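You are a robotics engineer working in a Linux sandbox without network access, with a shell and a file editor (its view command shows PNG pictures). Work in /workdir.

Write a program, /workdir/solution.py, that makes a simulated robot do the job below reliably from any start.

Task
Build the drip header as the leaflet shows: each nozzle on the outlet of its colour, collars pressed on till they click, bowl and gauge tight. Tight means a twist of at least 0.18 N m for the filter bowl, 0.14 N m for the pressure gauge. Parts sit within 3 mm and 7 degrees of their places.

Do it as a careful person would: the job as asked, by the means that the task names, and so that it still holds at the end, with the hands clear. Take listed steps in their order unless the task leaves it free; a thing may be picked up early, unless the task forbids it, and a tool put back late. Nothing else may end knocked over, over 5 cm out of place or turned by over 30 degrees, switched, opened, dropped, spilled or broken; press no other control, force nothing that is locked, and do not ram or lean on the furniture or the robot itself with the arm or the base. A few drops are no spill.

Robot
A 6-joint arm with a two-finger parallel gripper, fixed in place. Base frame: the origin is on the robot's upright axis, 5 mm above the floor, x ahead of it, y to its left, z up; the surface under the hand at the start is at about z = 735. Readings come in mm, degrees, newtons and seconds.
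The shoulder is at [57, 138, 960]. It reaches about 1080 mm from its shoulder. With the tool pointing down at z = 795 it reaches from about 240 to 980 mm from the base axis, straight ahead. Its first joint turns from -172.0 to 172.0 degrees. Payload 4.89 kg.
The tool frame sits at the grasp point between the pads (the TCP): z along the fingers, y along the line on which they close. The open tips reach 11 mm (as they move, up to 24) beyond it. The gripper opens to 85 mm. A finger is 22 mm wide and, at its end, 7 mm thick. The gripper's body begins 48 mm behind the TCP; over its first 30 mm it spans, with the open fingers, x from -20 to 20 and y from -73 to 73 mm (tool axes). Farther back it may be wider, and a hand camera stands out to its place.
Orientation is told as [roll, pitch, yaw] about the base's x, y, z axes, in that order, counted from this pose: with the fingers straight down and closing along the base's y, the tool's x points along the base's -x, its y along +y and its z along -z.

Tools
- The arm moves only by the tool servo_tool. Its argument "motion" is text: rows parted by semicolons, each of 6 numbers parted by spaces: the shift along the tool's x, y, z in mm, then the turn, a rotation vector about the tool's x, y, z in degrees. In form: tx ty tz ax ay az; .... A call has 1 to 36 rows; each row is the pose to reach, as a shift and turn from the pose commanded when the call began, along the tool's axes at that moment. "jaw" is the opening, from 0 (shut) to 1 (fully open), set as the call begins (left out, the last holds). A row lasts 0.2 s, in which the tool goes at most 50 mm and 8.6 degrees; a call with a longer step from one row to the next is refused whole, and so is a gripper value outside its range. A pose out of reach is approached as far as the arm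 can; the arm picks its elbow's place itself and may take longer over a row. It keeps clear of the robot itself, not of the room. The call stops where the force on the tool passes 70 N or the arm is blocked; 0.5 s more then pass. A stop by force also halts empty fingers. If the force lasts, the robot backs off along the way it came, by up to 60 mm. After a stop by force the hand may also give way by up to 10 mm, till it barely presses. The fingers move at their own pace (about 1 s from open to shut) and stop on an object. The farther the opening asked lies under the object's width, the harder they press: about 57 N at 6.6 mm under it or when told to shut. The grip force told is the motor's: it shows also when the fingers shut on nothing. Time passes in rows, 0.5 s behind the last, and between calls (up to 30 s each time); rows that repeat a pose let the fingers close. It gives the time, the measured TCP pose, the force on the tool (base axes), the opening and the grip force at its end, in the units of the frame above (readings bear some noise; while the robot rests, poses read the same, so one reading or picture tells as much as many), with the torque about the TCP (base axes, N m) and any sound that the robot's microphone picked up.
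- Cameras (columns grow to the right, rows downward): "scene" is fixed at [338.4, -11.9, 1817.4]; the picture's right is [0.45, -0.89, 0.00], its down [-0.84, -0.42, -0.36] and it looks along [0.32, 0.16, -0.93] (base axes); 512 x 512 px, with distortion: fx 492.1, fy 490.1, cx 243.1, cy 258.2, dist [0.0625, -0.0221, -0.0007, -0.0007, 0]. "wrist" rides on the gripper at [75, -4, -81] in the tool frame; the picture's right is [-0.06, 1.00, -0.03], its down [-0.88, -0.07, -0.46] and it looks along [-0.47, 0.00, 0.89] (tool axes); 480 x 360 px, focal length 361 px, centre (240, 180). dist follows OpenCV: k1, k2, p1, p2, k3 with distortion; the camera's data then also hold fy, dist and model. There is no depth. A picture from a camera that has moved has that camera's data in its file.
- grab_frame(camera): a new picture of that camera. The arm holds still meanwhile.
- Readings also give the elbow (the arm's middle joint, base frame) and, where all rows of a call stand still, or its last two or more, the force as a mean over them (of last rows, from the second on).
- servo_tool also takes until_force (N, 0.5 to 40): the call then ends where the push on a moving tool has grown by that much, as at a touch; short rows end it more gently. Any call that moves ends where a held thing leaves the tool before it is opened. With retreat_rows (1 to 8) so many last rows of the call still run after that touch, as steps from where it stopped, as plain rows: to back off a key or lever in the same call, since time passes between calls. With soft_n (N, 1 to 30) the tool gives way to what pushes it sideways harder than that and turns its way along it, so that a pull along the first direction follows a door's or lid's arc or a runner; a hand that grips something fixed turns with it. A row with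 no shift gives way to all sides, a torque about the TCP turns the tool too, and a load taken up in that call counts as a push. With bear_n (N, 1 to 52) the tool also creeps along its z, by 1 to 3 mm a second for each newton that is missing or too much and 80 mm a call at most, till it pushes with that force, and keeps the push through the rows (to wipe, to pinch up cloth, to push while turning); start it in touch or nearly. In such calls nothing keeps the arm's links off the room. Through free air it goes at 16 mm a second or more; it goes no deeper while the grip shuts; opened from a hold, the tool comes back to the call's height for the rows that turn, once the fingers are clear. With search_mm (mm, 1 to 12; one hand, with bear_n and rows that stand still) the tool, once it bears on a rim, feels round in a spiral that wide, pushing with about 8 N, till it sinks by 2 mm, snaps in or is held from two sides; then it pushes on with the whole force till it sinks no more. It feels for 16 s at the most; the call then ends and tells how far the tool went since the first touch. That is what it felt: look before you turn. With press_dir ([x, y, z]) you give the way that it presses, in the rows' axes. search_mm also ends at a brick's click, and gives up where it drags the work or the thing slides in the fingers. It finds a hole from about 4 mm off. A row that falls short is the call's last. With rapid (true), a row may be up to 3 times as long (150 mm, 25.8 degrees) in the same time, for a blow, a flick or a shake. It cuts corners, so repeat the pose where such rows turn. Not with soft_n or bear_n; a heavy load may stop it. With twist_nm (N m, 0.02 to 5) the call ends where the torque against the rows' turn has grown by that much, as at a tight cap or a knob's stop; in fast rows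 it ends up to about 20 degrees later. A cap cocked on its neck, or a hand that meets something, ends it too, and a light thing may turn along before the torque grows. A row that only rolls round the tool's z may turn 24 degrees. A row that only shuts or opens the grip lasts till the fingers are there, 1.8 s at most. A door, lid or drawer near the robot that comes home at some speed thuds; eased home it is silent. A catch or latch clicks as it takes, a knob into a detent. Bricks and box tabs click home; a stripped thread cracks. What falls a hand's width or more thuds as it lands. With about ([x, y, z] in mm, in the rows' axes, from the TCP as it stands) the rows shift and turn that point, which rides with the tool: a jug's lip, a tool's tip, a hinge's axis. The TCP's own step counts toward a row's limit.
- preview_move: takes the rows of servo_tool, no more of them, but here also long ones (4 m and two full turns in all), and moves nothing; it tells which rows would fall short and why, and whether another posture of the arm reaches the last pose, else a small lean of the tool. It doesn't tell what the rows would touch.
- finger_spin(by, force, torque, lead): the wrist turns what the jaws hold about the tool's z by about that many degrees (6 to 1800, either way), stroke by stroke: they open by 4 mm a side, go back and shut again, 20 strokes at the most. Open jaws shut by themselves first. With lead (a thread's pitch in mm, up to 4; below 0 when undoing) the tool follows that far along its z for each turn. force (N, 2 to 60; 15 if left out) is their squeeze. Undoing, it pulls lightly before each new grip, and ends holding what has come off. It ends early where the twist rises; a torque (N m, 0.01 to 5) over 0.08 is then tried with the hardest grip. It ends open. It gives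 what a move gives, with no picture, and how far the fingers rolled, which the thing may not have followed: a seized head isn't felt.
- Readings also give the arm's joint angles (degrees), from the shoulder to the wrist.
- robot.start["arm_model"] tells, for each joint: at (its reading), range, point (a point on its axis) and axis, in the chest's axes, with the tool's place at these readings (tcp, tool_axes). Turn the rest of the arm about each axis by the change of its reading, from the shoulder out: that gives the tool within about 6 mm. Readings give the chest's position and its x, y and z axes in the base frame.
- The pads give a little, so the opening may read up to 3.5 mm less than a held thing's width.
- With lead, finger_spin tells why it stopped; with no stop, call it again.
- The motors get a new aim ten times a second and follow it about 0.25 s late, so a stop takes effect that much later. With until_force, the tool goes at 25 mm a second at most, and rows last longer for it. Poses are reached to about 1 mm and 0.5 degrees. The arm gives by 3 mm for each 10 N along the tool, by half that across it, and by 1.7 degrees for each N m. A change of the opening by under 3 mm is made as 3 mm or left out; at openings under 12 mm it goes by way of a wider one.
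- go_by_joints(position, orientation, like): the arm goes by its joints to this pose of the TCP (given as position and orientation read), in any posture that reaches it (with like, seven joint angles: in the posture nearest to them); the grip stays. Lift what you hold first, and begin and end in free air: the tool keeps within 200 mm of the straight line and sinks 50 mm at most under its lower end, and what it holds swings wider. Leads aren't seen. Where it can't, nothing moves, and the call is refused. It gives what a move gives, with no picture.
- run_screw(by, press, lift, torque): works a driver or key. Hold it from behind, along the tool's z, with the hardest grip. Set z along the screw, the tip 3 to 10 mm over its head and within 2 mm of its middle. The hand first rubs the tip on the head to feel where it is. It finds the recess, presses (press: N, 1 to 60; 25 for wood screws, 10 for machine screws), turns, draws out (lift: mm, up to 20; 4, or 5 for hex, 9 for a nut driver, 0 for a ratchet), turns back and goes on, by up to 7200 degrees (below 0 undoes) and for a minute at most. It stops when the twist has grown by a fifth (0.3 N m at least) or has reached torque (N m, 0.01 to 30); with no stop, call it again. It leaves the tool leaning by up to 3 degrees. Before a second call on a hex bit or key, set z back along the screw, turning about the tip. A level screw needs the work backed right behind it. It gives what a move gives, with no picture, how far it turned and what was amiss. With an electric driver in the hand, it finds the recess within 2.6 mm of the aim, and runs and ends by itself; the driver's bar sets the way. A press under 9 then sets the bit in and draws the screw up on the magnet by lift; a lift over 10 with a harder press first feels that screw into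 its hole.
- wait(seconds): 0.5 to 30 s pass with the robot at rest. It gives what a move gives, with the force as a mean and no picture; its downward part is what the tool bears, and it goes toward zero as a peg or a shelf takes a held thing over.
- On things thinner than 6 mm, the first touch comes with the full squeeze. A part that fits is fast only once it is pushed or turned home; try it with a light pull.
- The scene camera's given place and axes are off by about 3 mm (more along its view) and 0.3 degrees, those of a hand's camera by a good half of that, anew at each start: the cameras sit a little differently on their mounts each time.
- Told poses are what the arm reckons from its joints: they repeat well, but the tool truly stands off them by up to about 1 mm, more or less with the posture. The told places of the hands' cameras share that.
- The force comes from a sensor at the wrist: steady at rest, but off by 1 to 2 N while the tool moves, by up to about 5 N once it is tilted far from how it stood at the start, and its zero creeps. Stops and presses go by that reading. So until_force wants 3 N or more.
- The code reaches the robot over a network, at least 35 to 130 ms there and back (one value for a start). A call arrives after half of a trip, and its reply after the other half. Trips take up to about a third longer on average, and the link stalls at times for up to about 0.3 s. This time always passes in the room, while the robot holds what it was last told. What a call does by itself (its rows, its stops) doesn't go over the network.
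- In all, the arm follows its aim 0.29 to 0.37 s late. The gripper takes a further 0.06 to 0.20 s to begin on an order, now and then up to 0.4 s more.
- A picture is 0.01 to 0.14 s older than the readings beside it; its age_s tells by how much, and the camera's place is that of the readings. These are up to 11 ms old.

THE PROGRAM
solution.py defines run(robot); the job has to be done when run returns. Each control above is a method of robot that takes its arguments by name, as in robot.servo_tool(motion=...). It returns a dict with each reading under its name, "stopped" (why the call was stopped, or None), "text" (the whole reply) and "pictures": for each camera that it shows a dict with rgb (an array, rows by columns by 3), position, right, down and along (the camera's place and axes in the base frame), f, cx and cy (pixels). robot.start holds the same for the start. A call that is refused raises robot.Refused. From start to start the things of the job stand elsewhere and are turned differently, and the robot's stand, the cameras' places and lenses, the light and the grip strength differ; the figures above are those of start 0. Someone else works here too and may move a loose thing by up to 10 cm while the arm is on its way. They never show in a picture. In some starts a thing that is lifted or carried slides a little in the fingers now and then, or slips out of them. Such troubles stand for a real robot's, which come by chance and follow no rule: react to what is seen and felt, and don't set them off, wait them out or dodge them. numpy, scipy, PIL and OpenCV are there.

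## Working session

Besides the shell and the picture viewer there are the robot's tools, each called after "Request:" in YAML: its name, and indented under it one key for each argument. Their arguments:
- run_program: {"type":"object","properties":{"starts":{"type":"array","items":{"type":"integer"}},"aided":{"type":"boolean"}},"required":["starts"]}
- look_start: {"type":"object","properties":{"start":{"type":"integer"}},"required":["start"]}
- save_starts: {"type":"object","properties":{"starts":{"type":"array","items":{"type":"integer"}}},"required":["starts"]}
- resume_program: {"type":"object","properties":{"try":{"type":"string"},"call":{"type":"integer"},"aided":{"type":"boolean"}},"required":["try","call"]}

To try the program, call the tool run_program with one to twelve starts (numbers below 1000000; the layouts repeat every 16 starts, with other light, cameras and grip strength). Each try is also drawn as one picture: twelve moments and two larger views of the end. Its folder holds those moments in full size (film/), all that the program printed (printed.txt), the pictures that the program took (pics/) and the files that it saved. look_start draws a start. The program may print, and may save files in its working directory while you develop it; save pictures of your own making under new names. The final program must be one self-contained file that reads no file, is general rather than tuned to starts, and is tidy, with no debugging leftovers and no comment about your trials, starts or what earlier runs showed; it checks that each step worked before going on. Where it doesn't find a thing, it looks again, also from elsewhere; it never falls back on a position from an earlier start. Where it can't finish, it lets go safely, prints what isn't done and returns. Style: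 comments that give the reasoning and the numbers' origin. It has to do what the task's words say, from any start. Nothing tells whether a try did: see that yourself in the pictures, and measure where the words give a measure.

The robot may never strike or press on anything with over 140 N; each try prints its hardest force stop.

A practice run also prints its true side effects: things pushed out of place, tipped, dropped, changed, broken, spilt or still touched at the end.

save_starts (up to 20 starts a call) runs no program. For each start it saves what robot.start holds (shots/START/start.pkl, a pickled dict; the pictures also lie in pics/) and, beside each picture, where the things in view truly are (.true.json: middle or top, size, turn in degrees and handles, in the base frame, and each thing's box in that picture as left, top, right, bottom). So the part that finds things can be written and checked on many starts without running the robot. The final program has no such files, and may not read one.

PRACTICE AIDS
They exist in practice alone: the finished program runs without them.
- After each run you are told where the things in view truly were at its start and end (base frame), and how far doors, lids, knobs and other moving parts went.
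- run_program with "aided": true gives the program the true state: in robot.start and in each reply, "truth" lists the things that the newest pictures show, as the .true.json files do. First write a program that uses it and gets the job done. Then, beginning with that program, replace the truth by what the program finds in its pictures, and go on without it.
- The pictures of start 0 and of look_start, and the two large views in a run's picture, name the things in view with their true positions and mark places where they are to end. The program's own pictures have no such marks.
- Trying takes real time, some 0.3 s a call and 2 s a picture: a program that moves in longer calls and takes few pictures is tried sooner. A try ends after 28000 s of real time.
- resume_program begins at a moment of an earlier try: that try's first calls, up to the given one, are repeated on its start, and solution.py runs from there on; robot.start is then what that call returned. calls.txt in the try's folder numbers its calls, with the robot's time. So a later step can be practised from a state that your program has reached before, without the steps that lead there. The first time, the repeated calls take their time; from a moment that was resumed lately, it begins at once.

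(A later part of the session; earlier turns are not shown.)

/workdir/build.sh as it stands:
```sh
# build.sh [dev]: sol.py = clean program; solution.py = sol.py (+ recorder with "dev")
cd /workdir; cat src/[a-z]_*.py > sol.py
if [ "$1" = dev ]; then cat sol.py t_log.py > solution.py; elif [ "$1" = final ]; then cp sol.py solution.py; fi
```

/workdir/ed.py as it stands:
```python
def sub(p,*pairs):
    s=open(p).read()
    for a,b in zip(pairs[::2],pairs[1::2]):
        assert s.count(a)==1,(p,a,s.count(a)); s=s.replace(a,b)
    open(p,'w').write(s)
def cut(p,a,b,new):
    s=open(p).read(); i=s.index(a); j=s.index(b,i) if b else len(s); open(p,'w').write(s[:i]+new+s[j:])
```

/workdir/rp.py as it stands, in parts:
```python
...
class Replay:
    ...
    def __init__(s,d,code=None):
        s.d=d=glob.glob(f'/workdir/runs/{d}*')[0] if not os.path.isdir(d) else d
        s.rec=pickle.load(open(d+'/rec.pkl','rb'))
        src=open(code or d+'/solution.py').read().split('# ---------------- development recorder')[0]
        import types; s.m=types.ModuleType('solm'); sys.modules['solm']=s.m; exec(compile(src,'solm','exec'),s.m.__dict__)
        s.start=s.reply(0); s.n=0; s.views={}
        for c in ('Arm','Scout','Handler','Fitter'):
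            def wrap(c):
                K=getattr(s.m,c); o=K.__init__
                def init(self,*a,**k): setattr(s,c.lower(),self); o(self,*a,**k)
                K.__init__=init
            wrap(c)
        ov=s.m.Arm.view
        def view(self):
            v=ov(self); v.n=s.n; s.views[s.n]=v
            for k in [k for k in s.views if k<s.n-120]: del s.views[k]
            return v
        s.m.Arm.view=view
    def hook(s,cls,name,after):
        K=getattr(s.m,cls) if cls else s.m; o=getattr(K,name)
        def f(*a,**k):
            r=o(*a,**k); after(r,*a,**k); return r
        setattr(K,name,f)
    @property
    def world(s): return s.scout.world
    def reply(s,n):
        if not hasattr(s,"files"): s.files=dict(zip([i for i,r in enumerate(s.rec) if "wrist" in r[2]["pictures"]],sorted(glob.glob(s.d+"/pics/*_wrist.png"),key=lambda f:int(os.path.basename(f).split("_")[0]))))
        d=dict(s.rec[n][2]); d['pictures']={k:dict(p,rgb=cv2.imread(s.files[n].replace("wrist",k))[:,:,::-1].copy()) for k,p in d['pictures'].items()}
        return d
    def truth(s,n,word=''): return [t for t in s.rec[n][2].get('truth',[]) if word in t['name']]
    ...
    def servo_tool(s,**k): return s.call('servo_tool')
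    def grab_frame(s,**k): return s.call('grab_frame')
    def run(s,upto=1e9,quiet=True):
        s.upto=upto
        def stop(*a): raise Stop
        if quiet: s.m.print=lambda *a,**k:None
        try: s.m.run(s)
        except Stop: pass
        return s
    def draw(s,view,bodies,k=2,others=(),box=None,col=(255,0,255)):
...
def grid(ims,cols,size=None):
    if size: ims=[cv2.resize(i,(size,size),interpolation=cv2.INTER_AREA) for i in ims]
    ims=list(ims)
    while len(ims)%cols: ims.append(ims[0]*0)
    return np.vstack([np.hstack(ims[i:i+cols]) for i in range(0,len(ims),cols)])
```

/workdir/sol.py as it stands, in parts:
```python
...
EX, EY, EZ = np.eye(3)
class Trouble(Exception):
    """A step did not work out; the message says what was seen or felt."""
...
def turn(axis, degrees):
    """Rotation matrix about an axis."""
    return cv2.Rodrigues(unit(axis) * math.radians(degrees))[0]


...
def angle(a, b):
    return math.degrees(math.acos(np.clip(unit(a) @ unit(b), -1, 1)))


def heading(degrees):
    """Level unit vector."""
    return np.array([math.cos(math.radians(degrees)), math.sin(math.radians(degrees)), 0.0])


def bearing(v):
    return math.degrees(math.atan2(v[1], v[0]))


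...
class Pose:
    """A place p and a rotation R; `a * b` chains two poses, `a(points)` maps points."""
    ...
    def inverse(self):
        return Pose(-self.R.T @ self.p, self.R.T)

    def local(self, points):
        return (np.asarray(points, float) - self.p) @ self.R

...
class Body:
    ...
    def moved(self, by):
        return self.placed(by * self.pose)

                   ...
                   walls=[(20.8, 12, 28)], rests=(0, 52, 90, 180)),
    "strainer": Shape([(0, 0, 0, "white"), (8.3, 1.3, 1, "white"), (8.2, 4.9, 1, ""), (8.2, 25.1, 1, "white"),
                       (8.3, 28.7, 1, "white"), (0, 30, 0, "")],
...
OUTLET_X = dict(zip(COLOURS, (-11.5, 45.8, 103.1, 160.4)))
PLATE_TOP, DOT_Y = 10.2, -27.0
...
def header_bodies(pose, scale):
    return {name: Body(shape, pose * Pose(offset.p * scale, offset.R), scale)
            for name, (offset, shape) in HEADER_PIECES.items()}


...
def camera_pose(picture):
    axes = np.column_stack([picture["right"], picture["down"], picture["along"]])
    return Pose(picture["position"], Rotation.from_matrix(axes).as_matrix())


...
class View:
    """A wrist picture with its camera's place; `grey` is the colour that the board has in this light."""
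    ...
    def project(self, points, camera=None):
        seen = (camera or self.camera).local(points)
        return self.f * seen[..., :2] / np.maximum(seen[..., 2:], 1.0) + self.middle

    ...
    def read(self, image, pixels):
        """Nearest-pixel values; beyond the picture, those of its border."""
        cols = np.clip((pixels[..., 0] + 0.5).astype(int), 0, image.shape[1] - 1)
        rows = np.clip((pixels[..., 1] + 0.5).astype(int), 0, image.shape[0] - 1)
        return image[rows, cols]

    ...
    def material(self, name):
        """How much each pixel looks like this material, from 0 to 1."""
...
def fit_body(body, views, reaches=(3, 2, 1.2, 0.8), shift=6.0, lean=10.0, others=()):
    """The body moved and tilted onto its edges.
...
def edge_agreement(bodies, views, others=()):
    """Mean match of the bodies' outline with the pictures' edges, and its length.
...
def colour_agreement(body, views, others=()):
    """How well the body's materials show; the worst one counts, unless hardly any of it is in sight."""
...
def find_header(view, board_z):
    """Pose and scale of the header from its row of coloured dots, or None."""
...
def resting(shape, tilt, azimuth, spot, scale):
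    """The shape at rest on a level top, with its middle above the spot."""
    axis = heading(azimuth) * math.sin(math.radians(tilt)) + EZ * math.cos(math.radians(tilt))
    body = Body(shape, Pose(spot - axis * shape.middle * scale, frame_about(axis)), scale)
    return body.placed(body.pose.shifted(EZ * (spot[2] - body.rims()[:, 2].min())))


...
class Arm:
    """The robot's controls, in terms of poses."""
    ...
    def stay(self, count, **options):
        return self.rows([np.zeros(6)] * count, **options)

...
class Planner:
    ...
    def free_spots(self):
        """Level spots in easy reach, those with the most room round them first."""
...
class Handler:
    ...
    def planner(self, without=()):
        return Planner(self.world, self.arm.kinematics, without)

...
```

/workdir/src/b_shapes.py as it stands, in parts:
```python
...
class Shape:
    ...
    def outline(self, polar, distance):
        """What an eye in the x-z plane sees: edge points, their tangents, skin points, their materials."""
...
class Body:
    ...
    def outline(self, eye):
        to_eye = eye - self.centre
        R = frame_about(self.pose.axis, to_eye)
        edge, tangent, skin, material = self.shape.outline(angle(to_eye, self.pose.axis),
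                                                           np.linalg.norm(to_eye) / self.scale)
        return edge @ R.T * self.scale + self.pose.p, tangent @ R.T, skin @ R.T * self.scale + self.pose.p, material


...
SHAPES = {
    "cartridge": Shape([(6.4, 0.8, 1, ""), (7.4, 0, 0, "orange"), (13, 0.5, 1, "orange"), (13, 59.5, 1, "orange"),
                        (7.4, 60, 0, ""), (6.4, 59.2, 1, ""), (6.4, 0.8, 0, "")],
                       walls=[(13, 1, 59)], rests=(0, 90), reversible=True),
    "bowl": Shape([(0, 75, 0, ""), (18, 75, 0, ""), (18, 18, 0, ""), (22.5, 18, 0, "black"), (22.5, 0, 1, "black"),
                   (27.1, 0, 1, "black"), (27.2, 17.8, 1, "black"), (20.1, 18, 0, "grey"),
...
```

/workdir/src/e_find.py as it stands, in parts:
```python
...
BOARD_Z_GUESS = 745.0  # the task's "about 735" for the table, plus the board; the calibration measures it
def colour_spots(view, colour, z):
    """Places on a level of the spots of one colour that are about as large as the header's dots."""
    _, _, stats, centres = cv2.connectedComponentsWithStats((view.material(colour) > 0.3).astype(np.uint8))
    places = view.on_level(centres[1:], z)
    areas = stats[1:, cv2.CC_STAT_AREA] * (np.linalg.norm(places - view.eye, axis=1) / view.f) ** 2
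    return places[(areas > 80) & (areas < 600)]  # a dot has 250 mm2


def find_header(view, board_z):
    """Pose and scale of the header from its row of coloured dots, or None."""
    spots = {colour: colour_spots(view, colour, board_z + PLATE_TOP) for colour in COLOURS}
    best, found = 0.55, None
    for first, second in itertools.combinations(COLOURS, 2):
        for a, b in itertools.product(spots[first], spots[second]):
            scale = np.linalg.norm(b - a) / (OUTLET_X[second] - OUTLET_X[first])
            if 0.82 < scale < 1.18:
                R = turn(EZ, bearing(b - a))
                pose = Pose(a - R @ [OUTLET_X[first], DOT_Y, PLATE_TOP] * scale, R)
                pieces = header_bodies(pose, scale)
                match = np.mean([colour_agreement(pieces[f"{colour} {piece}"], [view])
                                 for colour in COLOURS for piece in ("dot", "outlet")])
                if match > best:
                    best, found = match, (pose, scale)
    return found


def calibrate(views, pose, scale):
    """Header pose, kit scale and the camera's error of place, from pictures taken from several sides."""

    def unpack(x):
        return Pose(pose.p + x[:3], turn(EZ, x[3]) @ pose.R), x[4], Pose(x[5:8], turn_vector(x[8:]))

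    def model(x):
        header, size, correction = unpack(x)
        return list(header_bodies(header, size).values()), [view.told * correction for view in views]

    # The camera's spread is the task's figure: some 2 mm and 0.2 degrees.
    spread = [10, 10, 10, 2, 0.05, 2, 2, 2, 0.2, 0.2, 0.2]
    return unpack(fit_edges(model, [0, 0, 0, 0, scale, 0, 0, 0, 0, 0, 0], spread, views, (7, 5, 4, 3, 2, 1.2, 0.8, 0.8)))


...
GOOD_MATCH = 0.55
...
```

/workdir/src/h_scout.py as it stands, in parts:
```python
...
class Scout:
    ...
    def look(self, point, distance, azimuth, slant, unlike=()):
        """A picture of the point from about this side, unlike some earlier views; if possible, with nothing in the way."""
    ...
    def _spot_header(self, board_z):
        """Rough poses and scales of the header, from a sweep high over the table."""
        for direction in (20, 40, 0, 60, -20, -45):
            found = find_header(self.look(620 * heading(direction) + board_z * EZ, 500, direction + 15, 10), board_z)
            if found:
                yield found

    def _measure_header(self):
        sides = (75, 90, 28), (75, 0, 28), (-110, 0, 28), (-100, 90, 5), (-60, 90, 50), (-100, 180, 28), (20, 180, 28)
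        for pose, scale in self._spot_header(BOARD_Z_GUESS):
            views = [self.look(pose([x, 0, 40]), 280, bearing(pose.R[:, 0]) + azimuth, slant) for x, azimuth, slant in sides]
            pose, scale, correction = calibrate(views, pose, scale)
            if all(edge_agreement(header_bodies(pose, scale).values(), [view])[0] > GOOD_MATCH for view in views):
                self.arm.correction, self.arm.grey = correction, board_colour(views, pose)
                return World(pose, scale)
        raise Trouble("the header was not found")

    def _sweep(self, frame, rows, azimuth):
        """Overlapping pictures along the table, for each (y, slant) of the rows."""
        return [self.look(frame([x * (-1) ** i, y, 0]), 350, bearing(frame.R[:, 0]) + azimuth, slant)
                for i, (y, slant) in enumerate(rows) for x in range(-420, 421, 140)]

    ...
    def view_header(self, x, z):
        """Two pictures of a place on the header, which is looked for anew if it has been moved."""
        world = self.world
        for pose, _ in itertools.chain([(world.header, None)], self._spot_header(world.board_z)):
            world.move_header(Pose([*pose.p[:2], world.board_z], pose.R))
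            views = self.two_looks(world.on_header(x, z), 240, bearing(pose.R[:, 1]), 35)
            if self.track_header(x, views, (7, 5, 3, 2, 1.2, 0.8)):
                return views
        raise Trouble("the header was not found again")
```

View /workdir/v/a.png

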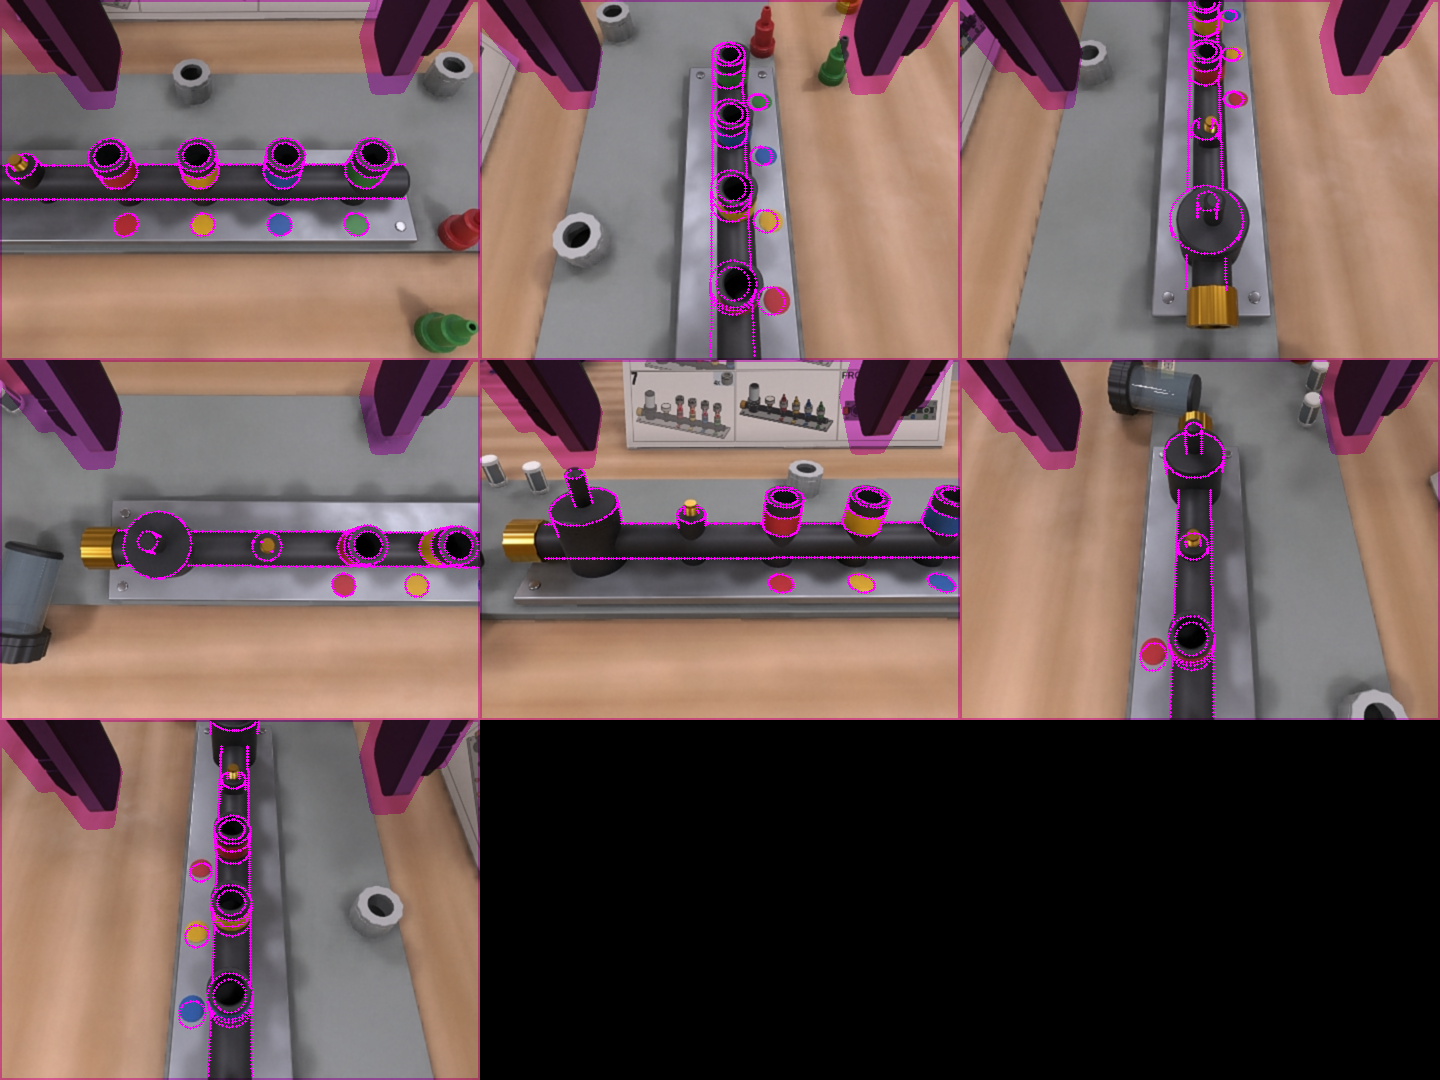

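```bash
cd /workdir && cat > x7.py <<'EOF'
from rp import *
import time
rng=np.random.default_rng(0)
scheds={'old':(7,5,4,3,2,1.2,.8,.8),'geo16':tuple(np.geomspace(9,.8,16)),'geo24':tuple(np.geomspace(10,.8,24))}
tot={k:[] for k in scheds}
for d in sorted(glob.glob('runs/01[5-8]*/rec.pkl')):
    if d[5:8]=='016' and d[14:-8] not in ('3','4','7','8','13'): continue
    R=Replay(d[:-8]); m=R.m; got=[]
    def cal(views,pose,scale): got.extend([views,pose,scale]); raise Stop
    oc,of=m.calibrate,m.fit_edges; m.calibrate=cal; R.run(); views,pose,scale=got
    first=R.views[2]; line=d[5:-8]
    for dz in (0,-8,8):
        f=m.find_header(first,745.+dz)
        if not f: line+=' nospot'; continue
        for k,s in scheds.items():
            m.fit_edges=lambda a,b,c,d_,e,*r: of(a,b,c,d_,s,*r)
            r=oc(views,*f); b=list(m.header_bodies(r[0],r[1]).values()); e=min(m.edge_agreement(b,[v])[0] for v in views); tot[k].append(e)
            if dz==0 or e<.55: line+=f' {k}{dz:+d}:{e:.2f}'
    print(line,'z',r[0].p[2].round(1),r[2].p,flush=True)
print({k:(len(v),sum(e<.55 for e in v)) for k,v in tot.items()})
EOF
python x7.py
```

```text
015_start0 old+0:0.73 geo16+0:0.73 geo24+0:0.73 z 743.0 [-0.35 -0.07  0.14]
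015_start10 old+0:0.72 geo16+0:0.72 geo24+0:0.72 z 747.5 [-1.13 -1.73 -2.38]
015_start5 old+0:0.74 geo16+0:0.74 geo24+0:0.74 z 742.9 [-0.33 -0.24 -0.1 ]
016_start13 old+0:0.70 geo16+0:0.70 geo24+0:0.70 z 746.2 [-1.62 -1.01  0.29]
016_start3 old+0:0.00 geo16+0:0.70 geo24+0:0.70 old-8:0.00 geo16-8:0.00 geo24-8:0.00 z 758.8 [-0.99 -1.07  0.22]
016_start4 old+0:0.70 geo16+0:0.70 geo24+0:0.70 z 739.5 [ 0.46 -1.54  2.3 ]
016_start7 old+0:0.69 geo16+0:0.69 geo24+0:0.68 z 741.2 [-0.51  0.04  2.99]
016_start8 old+0:0.68 geo16+0:0.68 geo24+0:0.68 old-8:0.00 z 753.1 [-1.76 -1.32 -1.48]
017_start1 old+0:0.72 geo16+0:0.73 geo24+0:0.73 old-8:0.00 z 758.0 [ 0.21 -1.46 -2.68]
017_start11 old+0:0.68 geo16+0:0.68 geo24+0:0.68 z 742.8 [ 0.31 -3.06 -0.75]
017_start12 old+0:0.62 geo16+0:0.62 geo24+0:0.62 old-8:0.20 z 752.0 [-2.26 -1.95  0.14]
017_start14 old+0:0.71 geo16+0:0.71 geo24+0:0.71 z 747.2 [ 0.52 -2.54 -0.26]
017_start15 old+0:0.72 geo16+0:0.72 geo24+0:0.72 old-8:0.13 z 758.8 [-1.08  0.42  1.72]
017_start2 old+0:0.71 geo16+0:0.71 geo24+0:0.71 old-8:0.11 z 752.8 [-2.02 -1.53 -3.42]
017_start6 old+0:0.66 geo16+0:0.66 geo24+0:0.66 z 749.1 [ 1.01 -0.91  1.22]
017_start9 old+0:0.72 geo16+0:0.72 geo24+0:0.72 old+8:0.14 z 740.4 [-1.49  1.34 -1.47]
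018_start19 old+0:0.52 geo16+0:0.72 geo24+0:0.72 old-8:0.00 geo16-8:0.00 z 758.3 [-0.85 -1.33  1.29]
018_start20 old+0:0.64 geo16+0:0.64 geo24+0:0.64 z 739.9 [-2.07 -0.43 -5.92]
018_start21 old+0:0.65 geo16+0:0.65 geo24+0:0.65 z 743.1 [-2.48  0.21  1.36]
018_start23 old+0:0.68 geo16+0:0.68 geo24+0:0.68 z 739.9 [-0.72 -2.5   1.12]
018_start24 old+0:0.71 geo16+0:0.71 geo24+0:0.71 old-8:0.08 z 751.1 [-0.53 -0.64  1.32]
018_start26 old+0:0.75 geo16+0:0.75 geo24+0:0.75 z 747.3 [ 0.35 -0.58 -3.89]
018_start29 old+0:0.75 geo16+0:0.75 geo24+0:0.75 old-8:0.19 z 745.6 [-1.64 -2.95 -2.51]
018_start31 old+0:0.16 geo16+0:0.73 geo24+0:0.73 old-8:0.00 geo16-8:0.00 geo24-8:0.17 z 758.1 [ 1.65 -2.03  1.29]
{'old': (72, 14), 'geo16': (72, 3), 'geo24': (72, 2)}
```

```bash
cd /workdir && python - <<'EOF'
from ed import *
F='src/e_find.py'; S='src/h_scout.py'
cut(F,'def find_header(','def calibrate(','''def header_guesses(view, board_z):
    """Pose and scale of the header for each pair of spots that could be two of its coloured dots."""
    spots = {colour: colour_spots(view, colour, board_z + PLATE_TOP) for colour in COLOURS}
    for first, second in itertools.combinations(COLOURS, 2):
        for a, b in itertools.product(spots[first], spots[second]):
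            scale = np.linalg.norm(b - a) / (OUTLET_X[second] - OUTLET_X[first])
            if 0.82 < scale < 1.18:
                R = turn(EZ, bearing(b - a))
                yield Pose(a - R @ [OUTLET_X[first], DOT_Y, PLATE_TOP] * scale, R), scale


def find_header(views, levels):
    """Rough pose and scale of the header, with the board at the best of these heights; None if it isn't in sight."""
    best, found = 0.55, None
    for guess in (guess for z in levels for guess in header_guesses(views[0], z)):
        pieces = header_bodies(*guess)
        match = np.mean([colour_agreement(pieces[f"{colour} {piece}"], views)
                         for colour in COLOURS for piece in ("dot", "outlet")])
        if match > best:
            best, found = match, guess
    return found


''')
sub(F,"views, (7, 5, 4, 3, 2, 1.2, 0.8, 0.8)))","views, np.geomspace(9, 0.8, 18)))")
sub(S,'''            found = find_header(self.look(620 * heading(direction) + board_z * EZ, 500, direction + 15, 10), board_z)
            if found:
                yield found
''','''            found = find_header([self.look(620 * heading(direction) + board_z * EZ, 500, direction + 15, 10)], [board_z])
            if found:
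                yield found[0]
''','"""Rough poses and scales of the header, from','"""Rough poses of the header, from',
'for direction in (20, 40, 0, 60, -20, -45):','for direction in (20, 40, 0, 60, -20, -45, 30, 10):',
'for pose, scale in self._spot_header(BOARD_Z_GUESS):','for pose in self._spot_header(BOARD_Z_GUESS):',
'''            pose, scale, correction = calibrate(views, pose, scale)
''','''            found = find_header(views, BOARD_Z_GUESS + np.arange(-30, 31, 5))
            if found is None:
                continue
            pose, scale, correction = calibrate(views, *found)
''','for pose, _ in itertools.chain([(world.header, None)], self._spot_header(world.board_z)):','for pose in itertools.chain([world.header], self._spot_header(world.board_z)):')
EOF
sh build.sh; cat > x7.py <<'EOF'
from rp import *
import time,sol
for d in sorted(glob.glob('runs/01[5-8]*/rec.pkl')):
    if d[5:8]=='016' and d[14:-8] not in ('3','4','7','8','13'): continue
    R=Replay(d[:-8]); got=[]
    def cal(views,pose,scale): got.extend([views,pose,scale]); raise Stop
    R.m.calibrate=cal; R.run(); m=sol
    views=[m.View(R.reply(v.n)['pictures']['wrist'],m.Pose(R.arm.mount.p,R.arm.mount.R),85) for v in [R.views[2]]+got[0]]
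    def mt(f,vs): p=m.header_bodies(*f); return round(np.mean([m.colour_agreement(p[f"{c} {q}"], vs) for c in m.COLOURS for q in ("dot", "outlet")]),2)
    f0=m.find_header(views[:1],[745]); m0=mt(f0,views[:1]); views=views[1:]
    t=time.time(); f=m.find_header(views,745+np.arange(-30,31,5)); m1=mt(f,views)
    r=m.calibrate(views,*f); b=list(m.header_bodies(r[0],r[1]).values()); e=min(m.edge_agreement(b,[v])[0] for v in views)
    print(d[5:-8],m0,m1,(f[0].p-r[0].p).round(1),round(f[1]-r[1],3),round(e,2),round(time.time()-t,1),'s',flush=True)
EOF
python x7.py
```

```text
015_start0 0.67 0.8 [-1.1 -0.1  1.4] -0.004 0.73 2.4 s
015_start10 0.78 0.83 [-0.  -0.2  3.1] -0.017 0.72 2.7 s
015_start5 0.95 0.89 [-0.5 -0.4  1.7] -0.008 0.74 2.1 s
016_start13 0.84 0.84 [-0.5 -0.2  4.1] -0.011 0.7 2.7 s
016_start3 0.83 0.84 [-0.8  1.1  1.6] -0.005 0.7 2.5 s
016_start4 0.72 0.76 [ 0.2 -1.3  5.2] -0.01 0.7 2.0 s
016_start7 0.76 0.73 [-0.2 -0.5 -0.5] 0.008 0.69 3.2 s
016_start8 0.84 0.77 [-0.5  1.6  2.3] -0.01 0.68 2.6 s
017_start1 0.85 0.77 [ 0.8 -0.7  2.3] -0.013 0.73 2.5 s
017_start11 0.76 0.8 [0.9 1.2 1.5] -0.005 0.68 2.2 s
017_start12 0.79 0.78 [-1.3 -0.   3. ] -0.007 0.62 2.4 s
017_start14 0.88 0.79 [ 1.4 -1.4  7.4] -0.025 0.71 2.1 s
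017_start15 0.68 0.76 [-2.2  1.1  0.8] -0.001 0.72 1.9 s
017_start2 0.85 0.77 [0.7 2.4 1.9] -0.015 0.71 2.0 s
017_start6 0.72 0.76 [1.4 0.1 1.2] 0.002 0.66 2.7 s
017_start9 0.85 0.77 [-1.6 -0.4  0.1] -0.006 0.72 3.1 s
018_start19 0.65 0.82 [-1.5 -0.1  2.2] -0.004 0.72 2.6 s
018_start20 0.67 0.66 [-0.9  0.4 -0. ] -0.017 0.64 2.5 s
018_start21 0.79 0.74 [-3.  -0.   1.5] -0.002 0.65 2.4 s
018_start23 0.86 0.75 [-0.2 -0.4  6. ] -0.011 0.68 2.9 s
018_start24 0.86 0.79 [-1.6 -1.   4.3] -0.009 0.71 2.4 s
018_start26 0.73 0.74 [ 1.7 -0.3 -1.8] -0.007 0.75 2.8 s
018_start29 0.8 0.74 [-0.2  1.2  4.8] -0.019 0.75 3.1 s
018_start31 0.82 0.82 [ 2.4 -0.8  1.4] 0.002 0.73 1.8 s
```

```bash
cd /workdir && python - <<'EOF'
from ed import *
sub('src/e_find.py',"best, found = 0.55, None","best, found = 0.45, None  # the true header matches by 0.65 or more, two stray spots by a quarter")
sub('src/h_scout.py',"[view])[0] > GOOD_MATCH for view in views):","[view])[0] > 0.45 for view in views):")
EOF
tail -22 runs/018_start20/log.txt | head -14 | cut -c1-160; cat > x8.py <<'EOF'
from rp import *
R=Replay('018_start20'); m=R.m
def nm(r,self,body,**k):
    if R.n>860 and not k: print(R.n,body.kind,body.centre,round(body.tilt,1),r and (r[0].grip.slant,r[1],round(m.angle(r[0].tool.axis,-m.EZ),1),r[0].grip.tool.inverse().p,r[0].grip.tool.inverse().axis))
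R.hook('Planner','next_move',nm)
def pl(r,self,tilt):
    if R.n>872:
        h=self.arm.held; print('placing',tilt,h.pose.p,h.pose.axis,len(self.planner().free_spots()),R.truth(873,'collar'))
        v=R.views[max(R.views)]; cv2.imwrite('v/a.png',R.draw(v,[h.moved(v.told*self.arm.mount.inverse())])); raise Stop
R.hook('Handler','_placing',pl)
R.run()
EOF
python x8.py
```

```text
864 PIC put_on/fetch/locate/confirm/inspect/two_looks/look/view
865 put_on/fetch/locate/confirm/inspect/two_looks/look/_go_drop  t 1587.3 [979.3, 11.1, 869.2] F [1.0, 0.6, 1.5] Tz -0.03 gap 85.3 0.0 
866 PIC put_on/fetch/locate/confirm/inspect/two_looks/look/view
867 put_on/fetch/pick/jaw/stay {'jaw': 0.55} t 1589.4 [979.3, 11.2, 869.3] F [0.7, 0.8, 1.4] Tz -0.03 gap 47.2 0.1 
868 put_on/fetch/pick/travel/_go_drop  t 1592.7 [994.8, 23.9, 806.8] F [0.7, 1.4, 2.2] Tz -0.03 gap 47.2 0.0 
869 PIC put_on/fetch/pick/view
870 put_on/fetch/pick/settle  t 1593.7 [994.3, 22.4, 806.7] F [0.4, 0.9, 1.6] Tz -0.02 gap 47.2 0.1 
871 put_on/fetch/pick/feel {'until_force': 6.0} t 1597.7 [994.6, 22.5, 761.0] F [0.6, 1.2, 2.4] Tz -0.04 gap 47.2 0.0 
872 put_on/fetch/pick/shut_on/jaw/stay {'jaw': 0.37} t 1599.0 [994.6, 22.5, 761.1] F [0.7, 1.5, 2.4] Tz -0.05 gap 34.0 24.9 
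873 PIC put_on/fetch/pick/view
874 put_on/fetch/pick/lift/withdraw {'until_force': 6} t 1602.4 [994.5, 22.5, 805.7] F [0.3, 1.3, 1.5] Tz -0.06 gap 34.0 24.6 
## collar on the yellow outlet: there is no free spot for the collar
## collar on the yellow outlet: there is no free spot for the collar
## collar on the yellow outlet: there is no free spot for the collar
DIVERGED at 121
```

```bash
cd /workdir && python - <<'EOF'
from ed import *
sub('rp.py',"        s.m.Arm.view=view\n",'''        s.m.Arm.view=view
        L=open(d+'/log.txt').read().split('\\n'); drops={int(a.split()[0]) for a,b in zip(L,L[1:]) if b.startswith('## DROP')}
        og=s.m.Arm.go
        def go(self,poses):
            for k in (3,4):
                if self.held and s.n+k in drops and all(s.rec[s.n+j][0]=='servo_tool' and len(s.rec[s.n+j][1])==1 for j in range(1,k-1)):
                    for _ in range(k): self.stay(1)
                    raise s.m.Trouble('x')
            return og(self,poses)
        s.m.Arm.go=go
''',"if k<s.n-120]","if k<s.n-60]")
EOF
python x8.py
```

```text
866 collar [992.7   24.51 747.65] 14.0 (np.float64(22.5), 0, 8.5, array([ 9.37,  0.  , 25.02]), array([-0.38,  0.  , -0.92]))
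placing 0 [ 9.89  0.26 24.55] [-0.4   0.   -0.92] 8 [{'name': 'locking collar', 'centre': [810.0, 288.0, 753.0], 'size': [35.0, 35.0, 26.0], 'yaw': 174.0, 'tilt': 0, 'foot_top_z': [740.0, 766.0]}, {'name': 'locking collar', 'centre': [601.0, 278.0, 813.0], 'size': [35.0, 35.0, 26.0], 'yaw': 134.0, 'tilt': 0, 'foot_top_z': [800.0, 826.0]}, {'name': 'locking collar', 'centre': [919.0, 252.0, 748.0], 'size': [35.0, 35.0, 26.0], 'yaw': -68.0, 'tilt': 15, 'foot_top_z': [730.0, 767.0]}, {'name': 'locking collar', 'centre': [992.0, 25.0, 748.0], 'size': [35.0, 35.0, 26.0], 'yaw': -144.0, 'tilt': 15, 'foot_top_z': [730.0, 766.0]}]
placing 0 [ 9.89  0.26 24.55] [-0.4   0.   -0.92] 8 [{'name': 'locking collar', 'centre': [810.0, 288.0, 753.0], 'size': [35.0, 35.0, 26.0], 'yaw': 174.0, 'tilt': 0, 'foot_top_z': [740.0, 766.0]}, {'name': 'locking collar', 'centre': [601.0, 278.0, 813.0], 'size': [35.0, 35.0, 26.0], 'yaw': 134.0, 'tilt': 0, 'foot_top_z': [800.0, 826.0]}, {'name': 'locking collar', 'centre': [919.0, 252.0, 748.0], 'size': [35.0, 35.0, 26.0], 'yaw': -68.0, 'tilt': 15, 'foot_top_z': [730.0, 767.0]}, {'name': 'locking collar', 'centre': [992.0, 25.0, 748.0], 'size': [35.0, 35.0, 26.0], 'yaw': -144.0, 'tilt': 15, 'foot_top_z': [730.0, 766.0]}]
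```

```bash
cd /workdir && for k in 19 20 21 23 24 26 29; do echo "== $k"; awk '/^[0-9]/{n=$1} /## DROP/{printf "%s:%s ", n, substr($0,9)} /left the tool/&&/##/{printf "%s:NATURAL ", n}' runs/018_start$k/log.txt; echo; done; cat > x9.py <<'EOF'
from rp import *
import sys
ims=[]
for run,word,n0,pos in (('018_start19','blue',830,(439,527)),('018_start21','bowl',100,None),('018_start21','bowl',600,None),('018_start26','strainer',515,(384,464)),('018_start29','bowl',90,(216,887))):
    R=Replay(run); m=R.m; k=0
    for n in range(n0,len(R.rec)):
        if R.rec[n][0]=='grab_frame':
            t=[t for t in R.truth(n,word) if pos is None or np.hypot(*(np.array(t['centre'][:2])-pos))<10]
            if t:
                p=R.reply(n)['pictures']['wrist']; c=m.camera_pose(p).local(np.array(t[0]['centre'])); u=c[:2]/c[2]*p['f']
                if abs(u[0])<200 and abs(u[1])<150:
                    im=p['rgb'][::-1,::-1,::-1].copy(); cv2.putText(im,f"{run[9:]} {n} tilt {t[0]['tilt']}",(5,350),0,.6,(0,255,0),2); ims.append(im); print(run,n,t[0]); k+=1
                    if k==2: break
cv2.imwrite('v/a.png',grid(ims,3))
EOF
python x9.py
```

```text
== 19
76:cartridge [298. 533. 906.] 153:bowl [ 12. 554. 878.] 200:bowl [ 11. 554. 910.] 499:strainer [347. 682. 873.] 621:strainer [192. 619. 827.] 651:strainer [127. 635. 836.] 828:blue nozzle [548. 485. 942.] 
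== 20
121:bowl [488. 342. 921.] 323:gauge [558.  89. 937.] 351:gauge [558.  89. 817.] 753:green nozzle [683.  68. 882.] 827:collar [601. 278. 894.] 
== 21

== 23
438:strainer [569. 239. 852.] 462:strainer [489. 353. 863.] 486:strainer [608. 180. 826.] 567:strainer [460. 413. 852.] 597:strainer [384. 495. 854.] 656:strainer [608. 179. 860.] 741:strainer [562. 349. 819.] 
== 24
373:NATURAL 405:strainer [473. 329. 932.] 496:NATURAL 
== 26
406:strainer [539. 431. 863.] 438:strainer [493. 474. 845.] 513:strainer [386. 477. 825.] 
== 29
89:bowl [326. 681. 954.] 
018_start19 834 {'name': 'blue drip nozzle', 'centre': [439.0, 527.0, 768.0], 'size': [24.0, 24.0, 46.0], 'yaw': 108.0, 'tilt': 100, 'foot_top_z': [751.0, 785.0]}
018_start19 836 {'name': 'blue drip nozzle', 'centre': [439.0, 527.0, 768.0], 'size': [24.0, 24.0, 46.0], 'yaw': 108.0, 'tilt': 100, 'foot_top_z': [751.0, 785.0]}
018_start21 101 {'name': 'filter bowl', 'centre': [685.0, -64.0, 802.0], 'size': [58.0, 58.0, 84.0], 'yaw': 180.0, 'tilt': 0, 'foot_top_z': [760.0, 844.0]}
018_start21 107 {'name': 'filter bowl', 'centre': [686.0, -64.0, 776.0], 'size': [58.0, 58.0, 84.0], 'yaw': 180.0, 'tilt': 0, 'foot_top_z': [734.0, 818.0]}
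018_start21 633 {'name': 'filter bowl', 'centre': [686.0, -64.0, 776.0], 'size': [58.0, 58.0, 84.0], 'yaw': 180.0, 'tilt': 0, 'foot_top_z': [734.0, 818.0]}
018_start21 635 {'name': 'filter bowl', 'centre': [686.0, -64.0, 776.0], 'size': [58.0, 58.0, 84.0], 'yaw': 180.0, 'tilt': 0, 'foot_top_z': [734.0, 818.0]}
018_start26 517 {'name': 'mesh strainer', 'centre': [384.0, 464.0, 746.0], 'size': [16.0, 16.0, 29.0], 'yaw': -51.0, 'tilt': 90, 'foot_top_z': [736.0, 756.0]}
018_start26 519 {'name': 'mesh strainer', 'centre': [384.0, 464.0, 746.0], 'size': [16.0, 16.0, 29.0], 'yaw': -51.0, 'tilt': 90, 'foot_top_z': [736.0, 756.0]}
018_start29 99 {'name': 'filter bowl', 'centre': [216.0, 887.0, 751.0], 'size': [54.0, 54.0, 79.0], 'yaw': -28.0, 'tilt': 111, 'foot_top_z': [701.0, 801.0]}
018_start29 133 {'name': 'filter bowl', 'centre': [216.0, 887.0, 751.0], 'size': [54.0, 54.0, 79.0], 'yaw': -28.0, 'tilt': 111, 'foot_top_z': [701.0, 801.0]}
```

View /workdir/v/a.png

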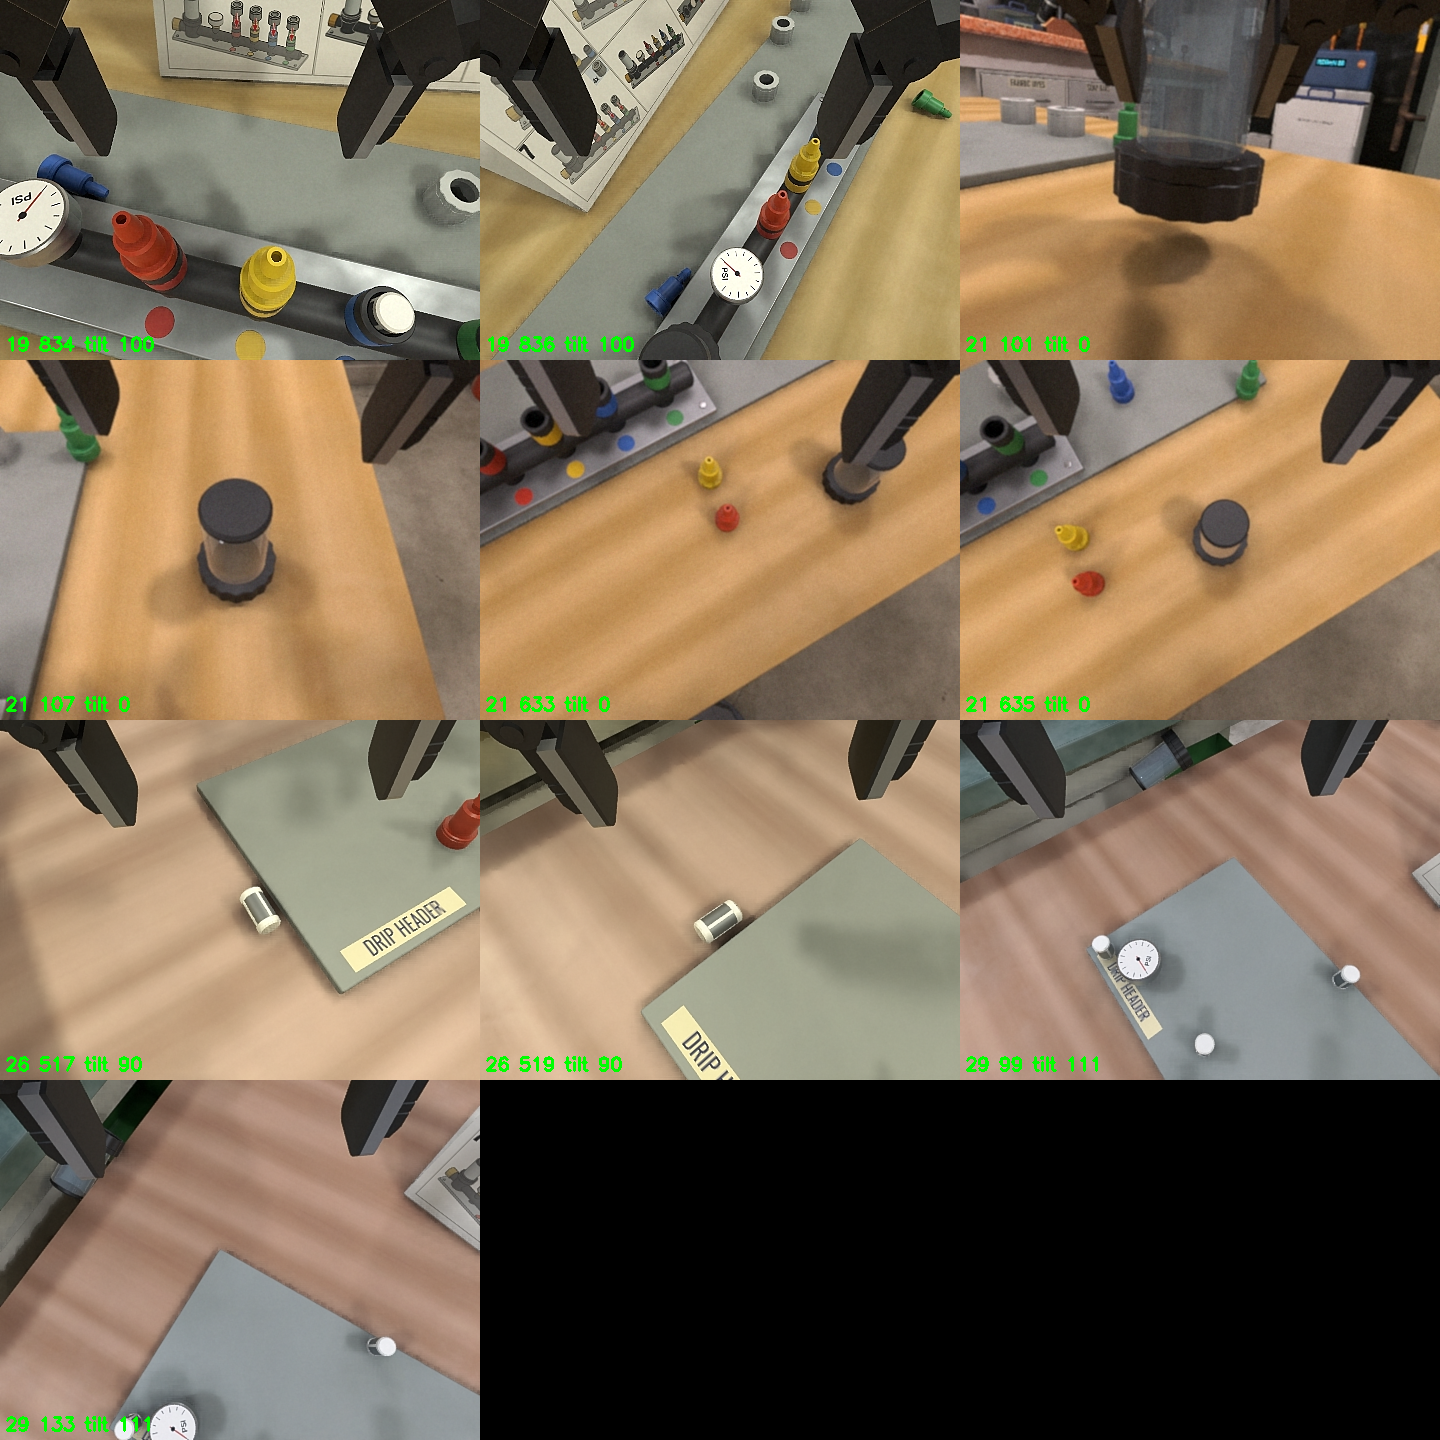

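```bash
cd /workdir && cat > x10.py <<'EOF'
from rp import *
R=Replay('018_start21'); m=R.m; R.run(109); w=R.world
print('grey',R.arm.grey)
vs=[R.views[k] for k in sorted(R.views)[-2:]]; print([v.n for v in vs])
b=m.resting(m.SHAPES['bowl'],0,0,np.array([686,-64,734.5]),w.scale); b=m.fit_body(b,vs)
print(b.centre,b.tilt,m.edge_agreement([b],vs),m.colour_agreement(b,vs))
for v in vs:
    skin,mat=b.outline(v.eye)[2:]; px=v.project(skin); hsv=cv2.cvtColor(v.rgb/v.grey,cv2.COLOR_RGB2HSV)
    for k in set(mat): print(k,np.percentile(v.read(hsv,px[mat==k]),[10,50,90],axis=0).T.round(2).tolist(),v.read(v.material(k),px[mat==k]).mean(),np.median(v.read(v.rgb,px[mat==k]),axis=0))
EOF
python x10.py; sed -n 1,112p src/b_shapes.py
```

```text
grey [134.6  127.48 122.87]
[107, 109]
[685.52 -63.88 775.8 ] 0.32421429919781775 (0.7036071416548825, np.float64(247.0)) 0.3030063
black [[28.28, 243.1, 307.04], [0.04, 0.06, 0.14], [0.47, 0.56, 0.6]] 0.92044634 [71.62 67.57 68.7 ]
grey [[27.32, 31.03, 33.49], [0.21, 0.25, 0.28], [0.66, 0.75, 0.81]] 0.2421706 [100.99  83.16  68.67]
black [[27.14, 255.69, 309.12], [0.04, 0.06, 0.12], [0.37, 0.61, 0.65]] 0.8737343 [79.22 73.2  74.68]
grey [[26.14, 29.56, 33.11], [0.17, 0.24, 0.27], [0.64, 0.7, 0.73]] 0.363842 [93.94 78.35 65.06]


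# --------------------------------------------------------------------------
# Shapes
#
# All sizes are in mm for a header that is 410 mm long, read off rectified
# close-up pictures. A kit is a few percent larger or smaller as a whole; that
# one scale is measured on the header.
# --------------------------------------------------------------------------

class Shape:
    """A body of revolution about z.

    `profile` runs from the underside out, up the wall and in over the top. Each
    row is (radius, height, shows as an edge, material of the stretch that follows).
    `walls` are the straight stretches to grip it by, as (radius, from, to). `rests` are
    the tilts of the axis at which it can lie: on a face of its convex hull, or astride
    the board's rim. A reversible body is the same at both ends.
    """

    CELL = 0.25  # mm per cell of the cross-section that rays are tested against

    def __init__(self, profile, walls=(), rests=(), reversible=False):
        self.profile, self.walls, self.rests, self.reversible = profile, walls, rests, reversible
        rz = np.array([row[:2] for row in profile], float)
        self.radius, self.low, self.height = rz[:, 0].max(), rz[:, 1].min(), rz[:, 1].max()
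        self.middle = (self.low + self.height) / 2
        self.span = math.hypot(self.radius, self.height - self.middle)
        self.rings = np.array([(r * math.cos(a), r * math.sin(a), z) for r, z in rz
                               for a in np.linspace(0, 2 * math.pi, 24, endpoint=False)])
        cells = np.round((rz - [0, self.low]) / self.CELL).astype(np.int32) + [0, 2]
        section = np.zeros(tuple(cells.max(0)[::-1] + 3), np.uint8)
        cv2.fillPoly(section, [cells.astype(np.int32)], 1)
        self.girth = (section * np.arange(section.shape[1])).max(1) * self.CELL
        self.section = cv2.erode(section, np.ones((5, 5), np.uint8)) > 0  # a point doesn't hide itself
        self.skin, self.skin_normal, self.skin_material = self._sample_skin(3.0)
        self._outlines = {}

    def _stretches(self):
        for (r0, z0, _, material), (r1, z1, _, _) in zip(self.profile, self.profile[1:]):
            yield r0, z0, r1, z1, material, math.hypot(r1 - r0, z1 - z0)

    def _sample_skin(self, spacing):
        points, normals, materials = [], [], []
        for r0, z0, r1, z1, material, length in self._stretches():
            count = max(1, round(length / spacing))
            for share in (np.arange(count) + 0.5) / count:
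                r, z = r0 + share * (r1 - r0), z0 + share * (z1 - z0)
                for a in np.linspace(0, 2 * math.pi, max(3, round(2 * math.pi * r / spacing)), endpoint=False):
                    points.append((r * math.cos(a), r * math.sin(a), z))
                    normals.append(np.array([(z1 - z0) * math.cos(a), (z1 - z0) * math.sin(a), r0 - r1]) / length)
                    materials.append(material)
        return np.array(points), np.array(normals), np.array(materials)

    def depth(self, points):
        """How far points lie inside the outer wall."""
        z = points[:, 2]
        row = np.clip(((z - self.low) / self.CELL + 2.5).astype(int), 0, len(self.girth) - 1)
        return np.minimum(self.girth[row] - np.hypot(points[:, 0], points[:, 1]), np.minimum(z - self.low, self.height - z))

    def hides(self, points, eye, steps=40):
        """Which of the points are hidden from the eye by this body (all in its own frame)."""
        way = eye - points
        way /= np.linalg.norm(way, axis=1, keepdims=True)
        to_middle = self.middle * EZ - points
        nearest = (to_middle * way).sum(1)
        half = np.sqrt(np.maximum(self.span ** 2 - (to_middle ** 2).sum(1) + nearest ** 2, 0))
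        near = np.flatnonzero((half > 0) & (nearest + half > 0))
        first, last = np.maximum(nearest - half, 0)[near], (nearest + half)[near]
        along = first[:, None] + (last - first)[:, None] * np.linspace(0, 1, steps)
        ray = points[near, None] + along[..., None] * way[near, None]
        rows = np.clip(((ray[..., 2] - self.low) / self.CELL + 2.5).astype(int), 0, self.section.shape[0] - 1)
        cols = np.minimum((np.hypot(ray[..., 0], ray[..., 1]) / self.CELL + 0.5).astype(int), self.section.shape[1] - 1)
        hidden = np.zeros(len(points), bool)
        hidden[near] = self.section[rows, cols].any(1)
        return hidden

    def outline(self, polar, distance):
        """What an eye in the x-z plane sees: edge points, their tangents, skin points, their materials."""
        key = round(polar / 3), round(math.log(distance) * 8)
        if key not in self._outlines:
            polar, distance = math.radians(key[0] * 3), math.exp(key[1] / 8)
            eye = np.array([distance * math.sin(polar) + 1e-6, 0, self.middle + distance * math.cos(polar)])
            points, tangents = self._edges(eye)
            seen = ~self.hides(points, eye, 150)
            to_eye = eye - self.skin
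            facing = (to_eye * self.skin_normal).sum(1) / np.linalg.norm(to_eye, axis=1) > 0.35
            skin = np.flatnonzero(facing & (self.skin_material != ""))
            skin = skin[~self.hides(self.skin[skin], eye, 100)]
            self._outlines[key] = points[seen], tangents[seen], self.skin[skin], self.skin_material[skin]
        return self._outlines[key]

    def _edges(self, eye, spacing=2.0):
        points, tangents = [], []
        for r, z, shows, _ in self.profile:
            if shows:
                for a in np.linspace(0, 2 * math.pi, round(2 * math.pi * r / spacing), endpoint=False):
                    points.append((r * math.cos(a), r * math.sin(a), z))
                    tangents.append((-math.sin(a), math.cos(a), 0))
        for r0, z0, r1, z1, _, length in self._stretches():
            if z1 - z0 < 2:  # flat, or the wall of a bore: no silhouette
                continue
            count = max(1, round(length / spacing))
            for share in (np.arange(count) + 0.5) / count:
                r, z = r0 + share * (r1 - r0), z0 + share * (z1 - z0)
                c = (r + (r1 - r0) / (z1 - z0) * (eye[2] - z)) / eye[0]  # where the sight line grazes the cone
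                for s in (-1, 1) if abs(c) < 1 else ():
                    s *= math.sqrt(1 - c * c)
                    points.append((r * c, r * s, z))
                    tangents.append(np.array([(r1 - r0) * c, (r1 - r0) * s, z1 - z0]) / length)
        return np.array(points, float).reshape(-1, 3), np.array(tangents, float).reshape(-1, 3)
```

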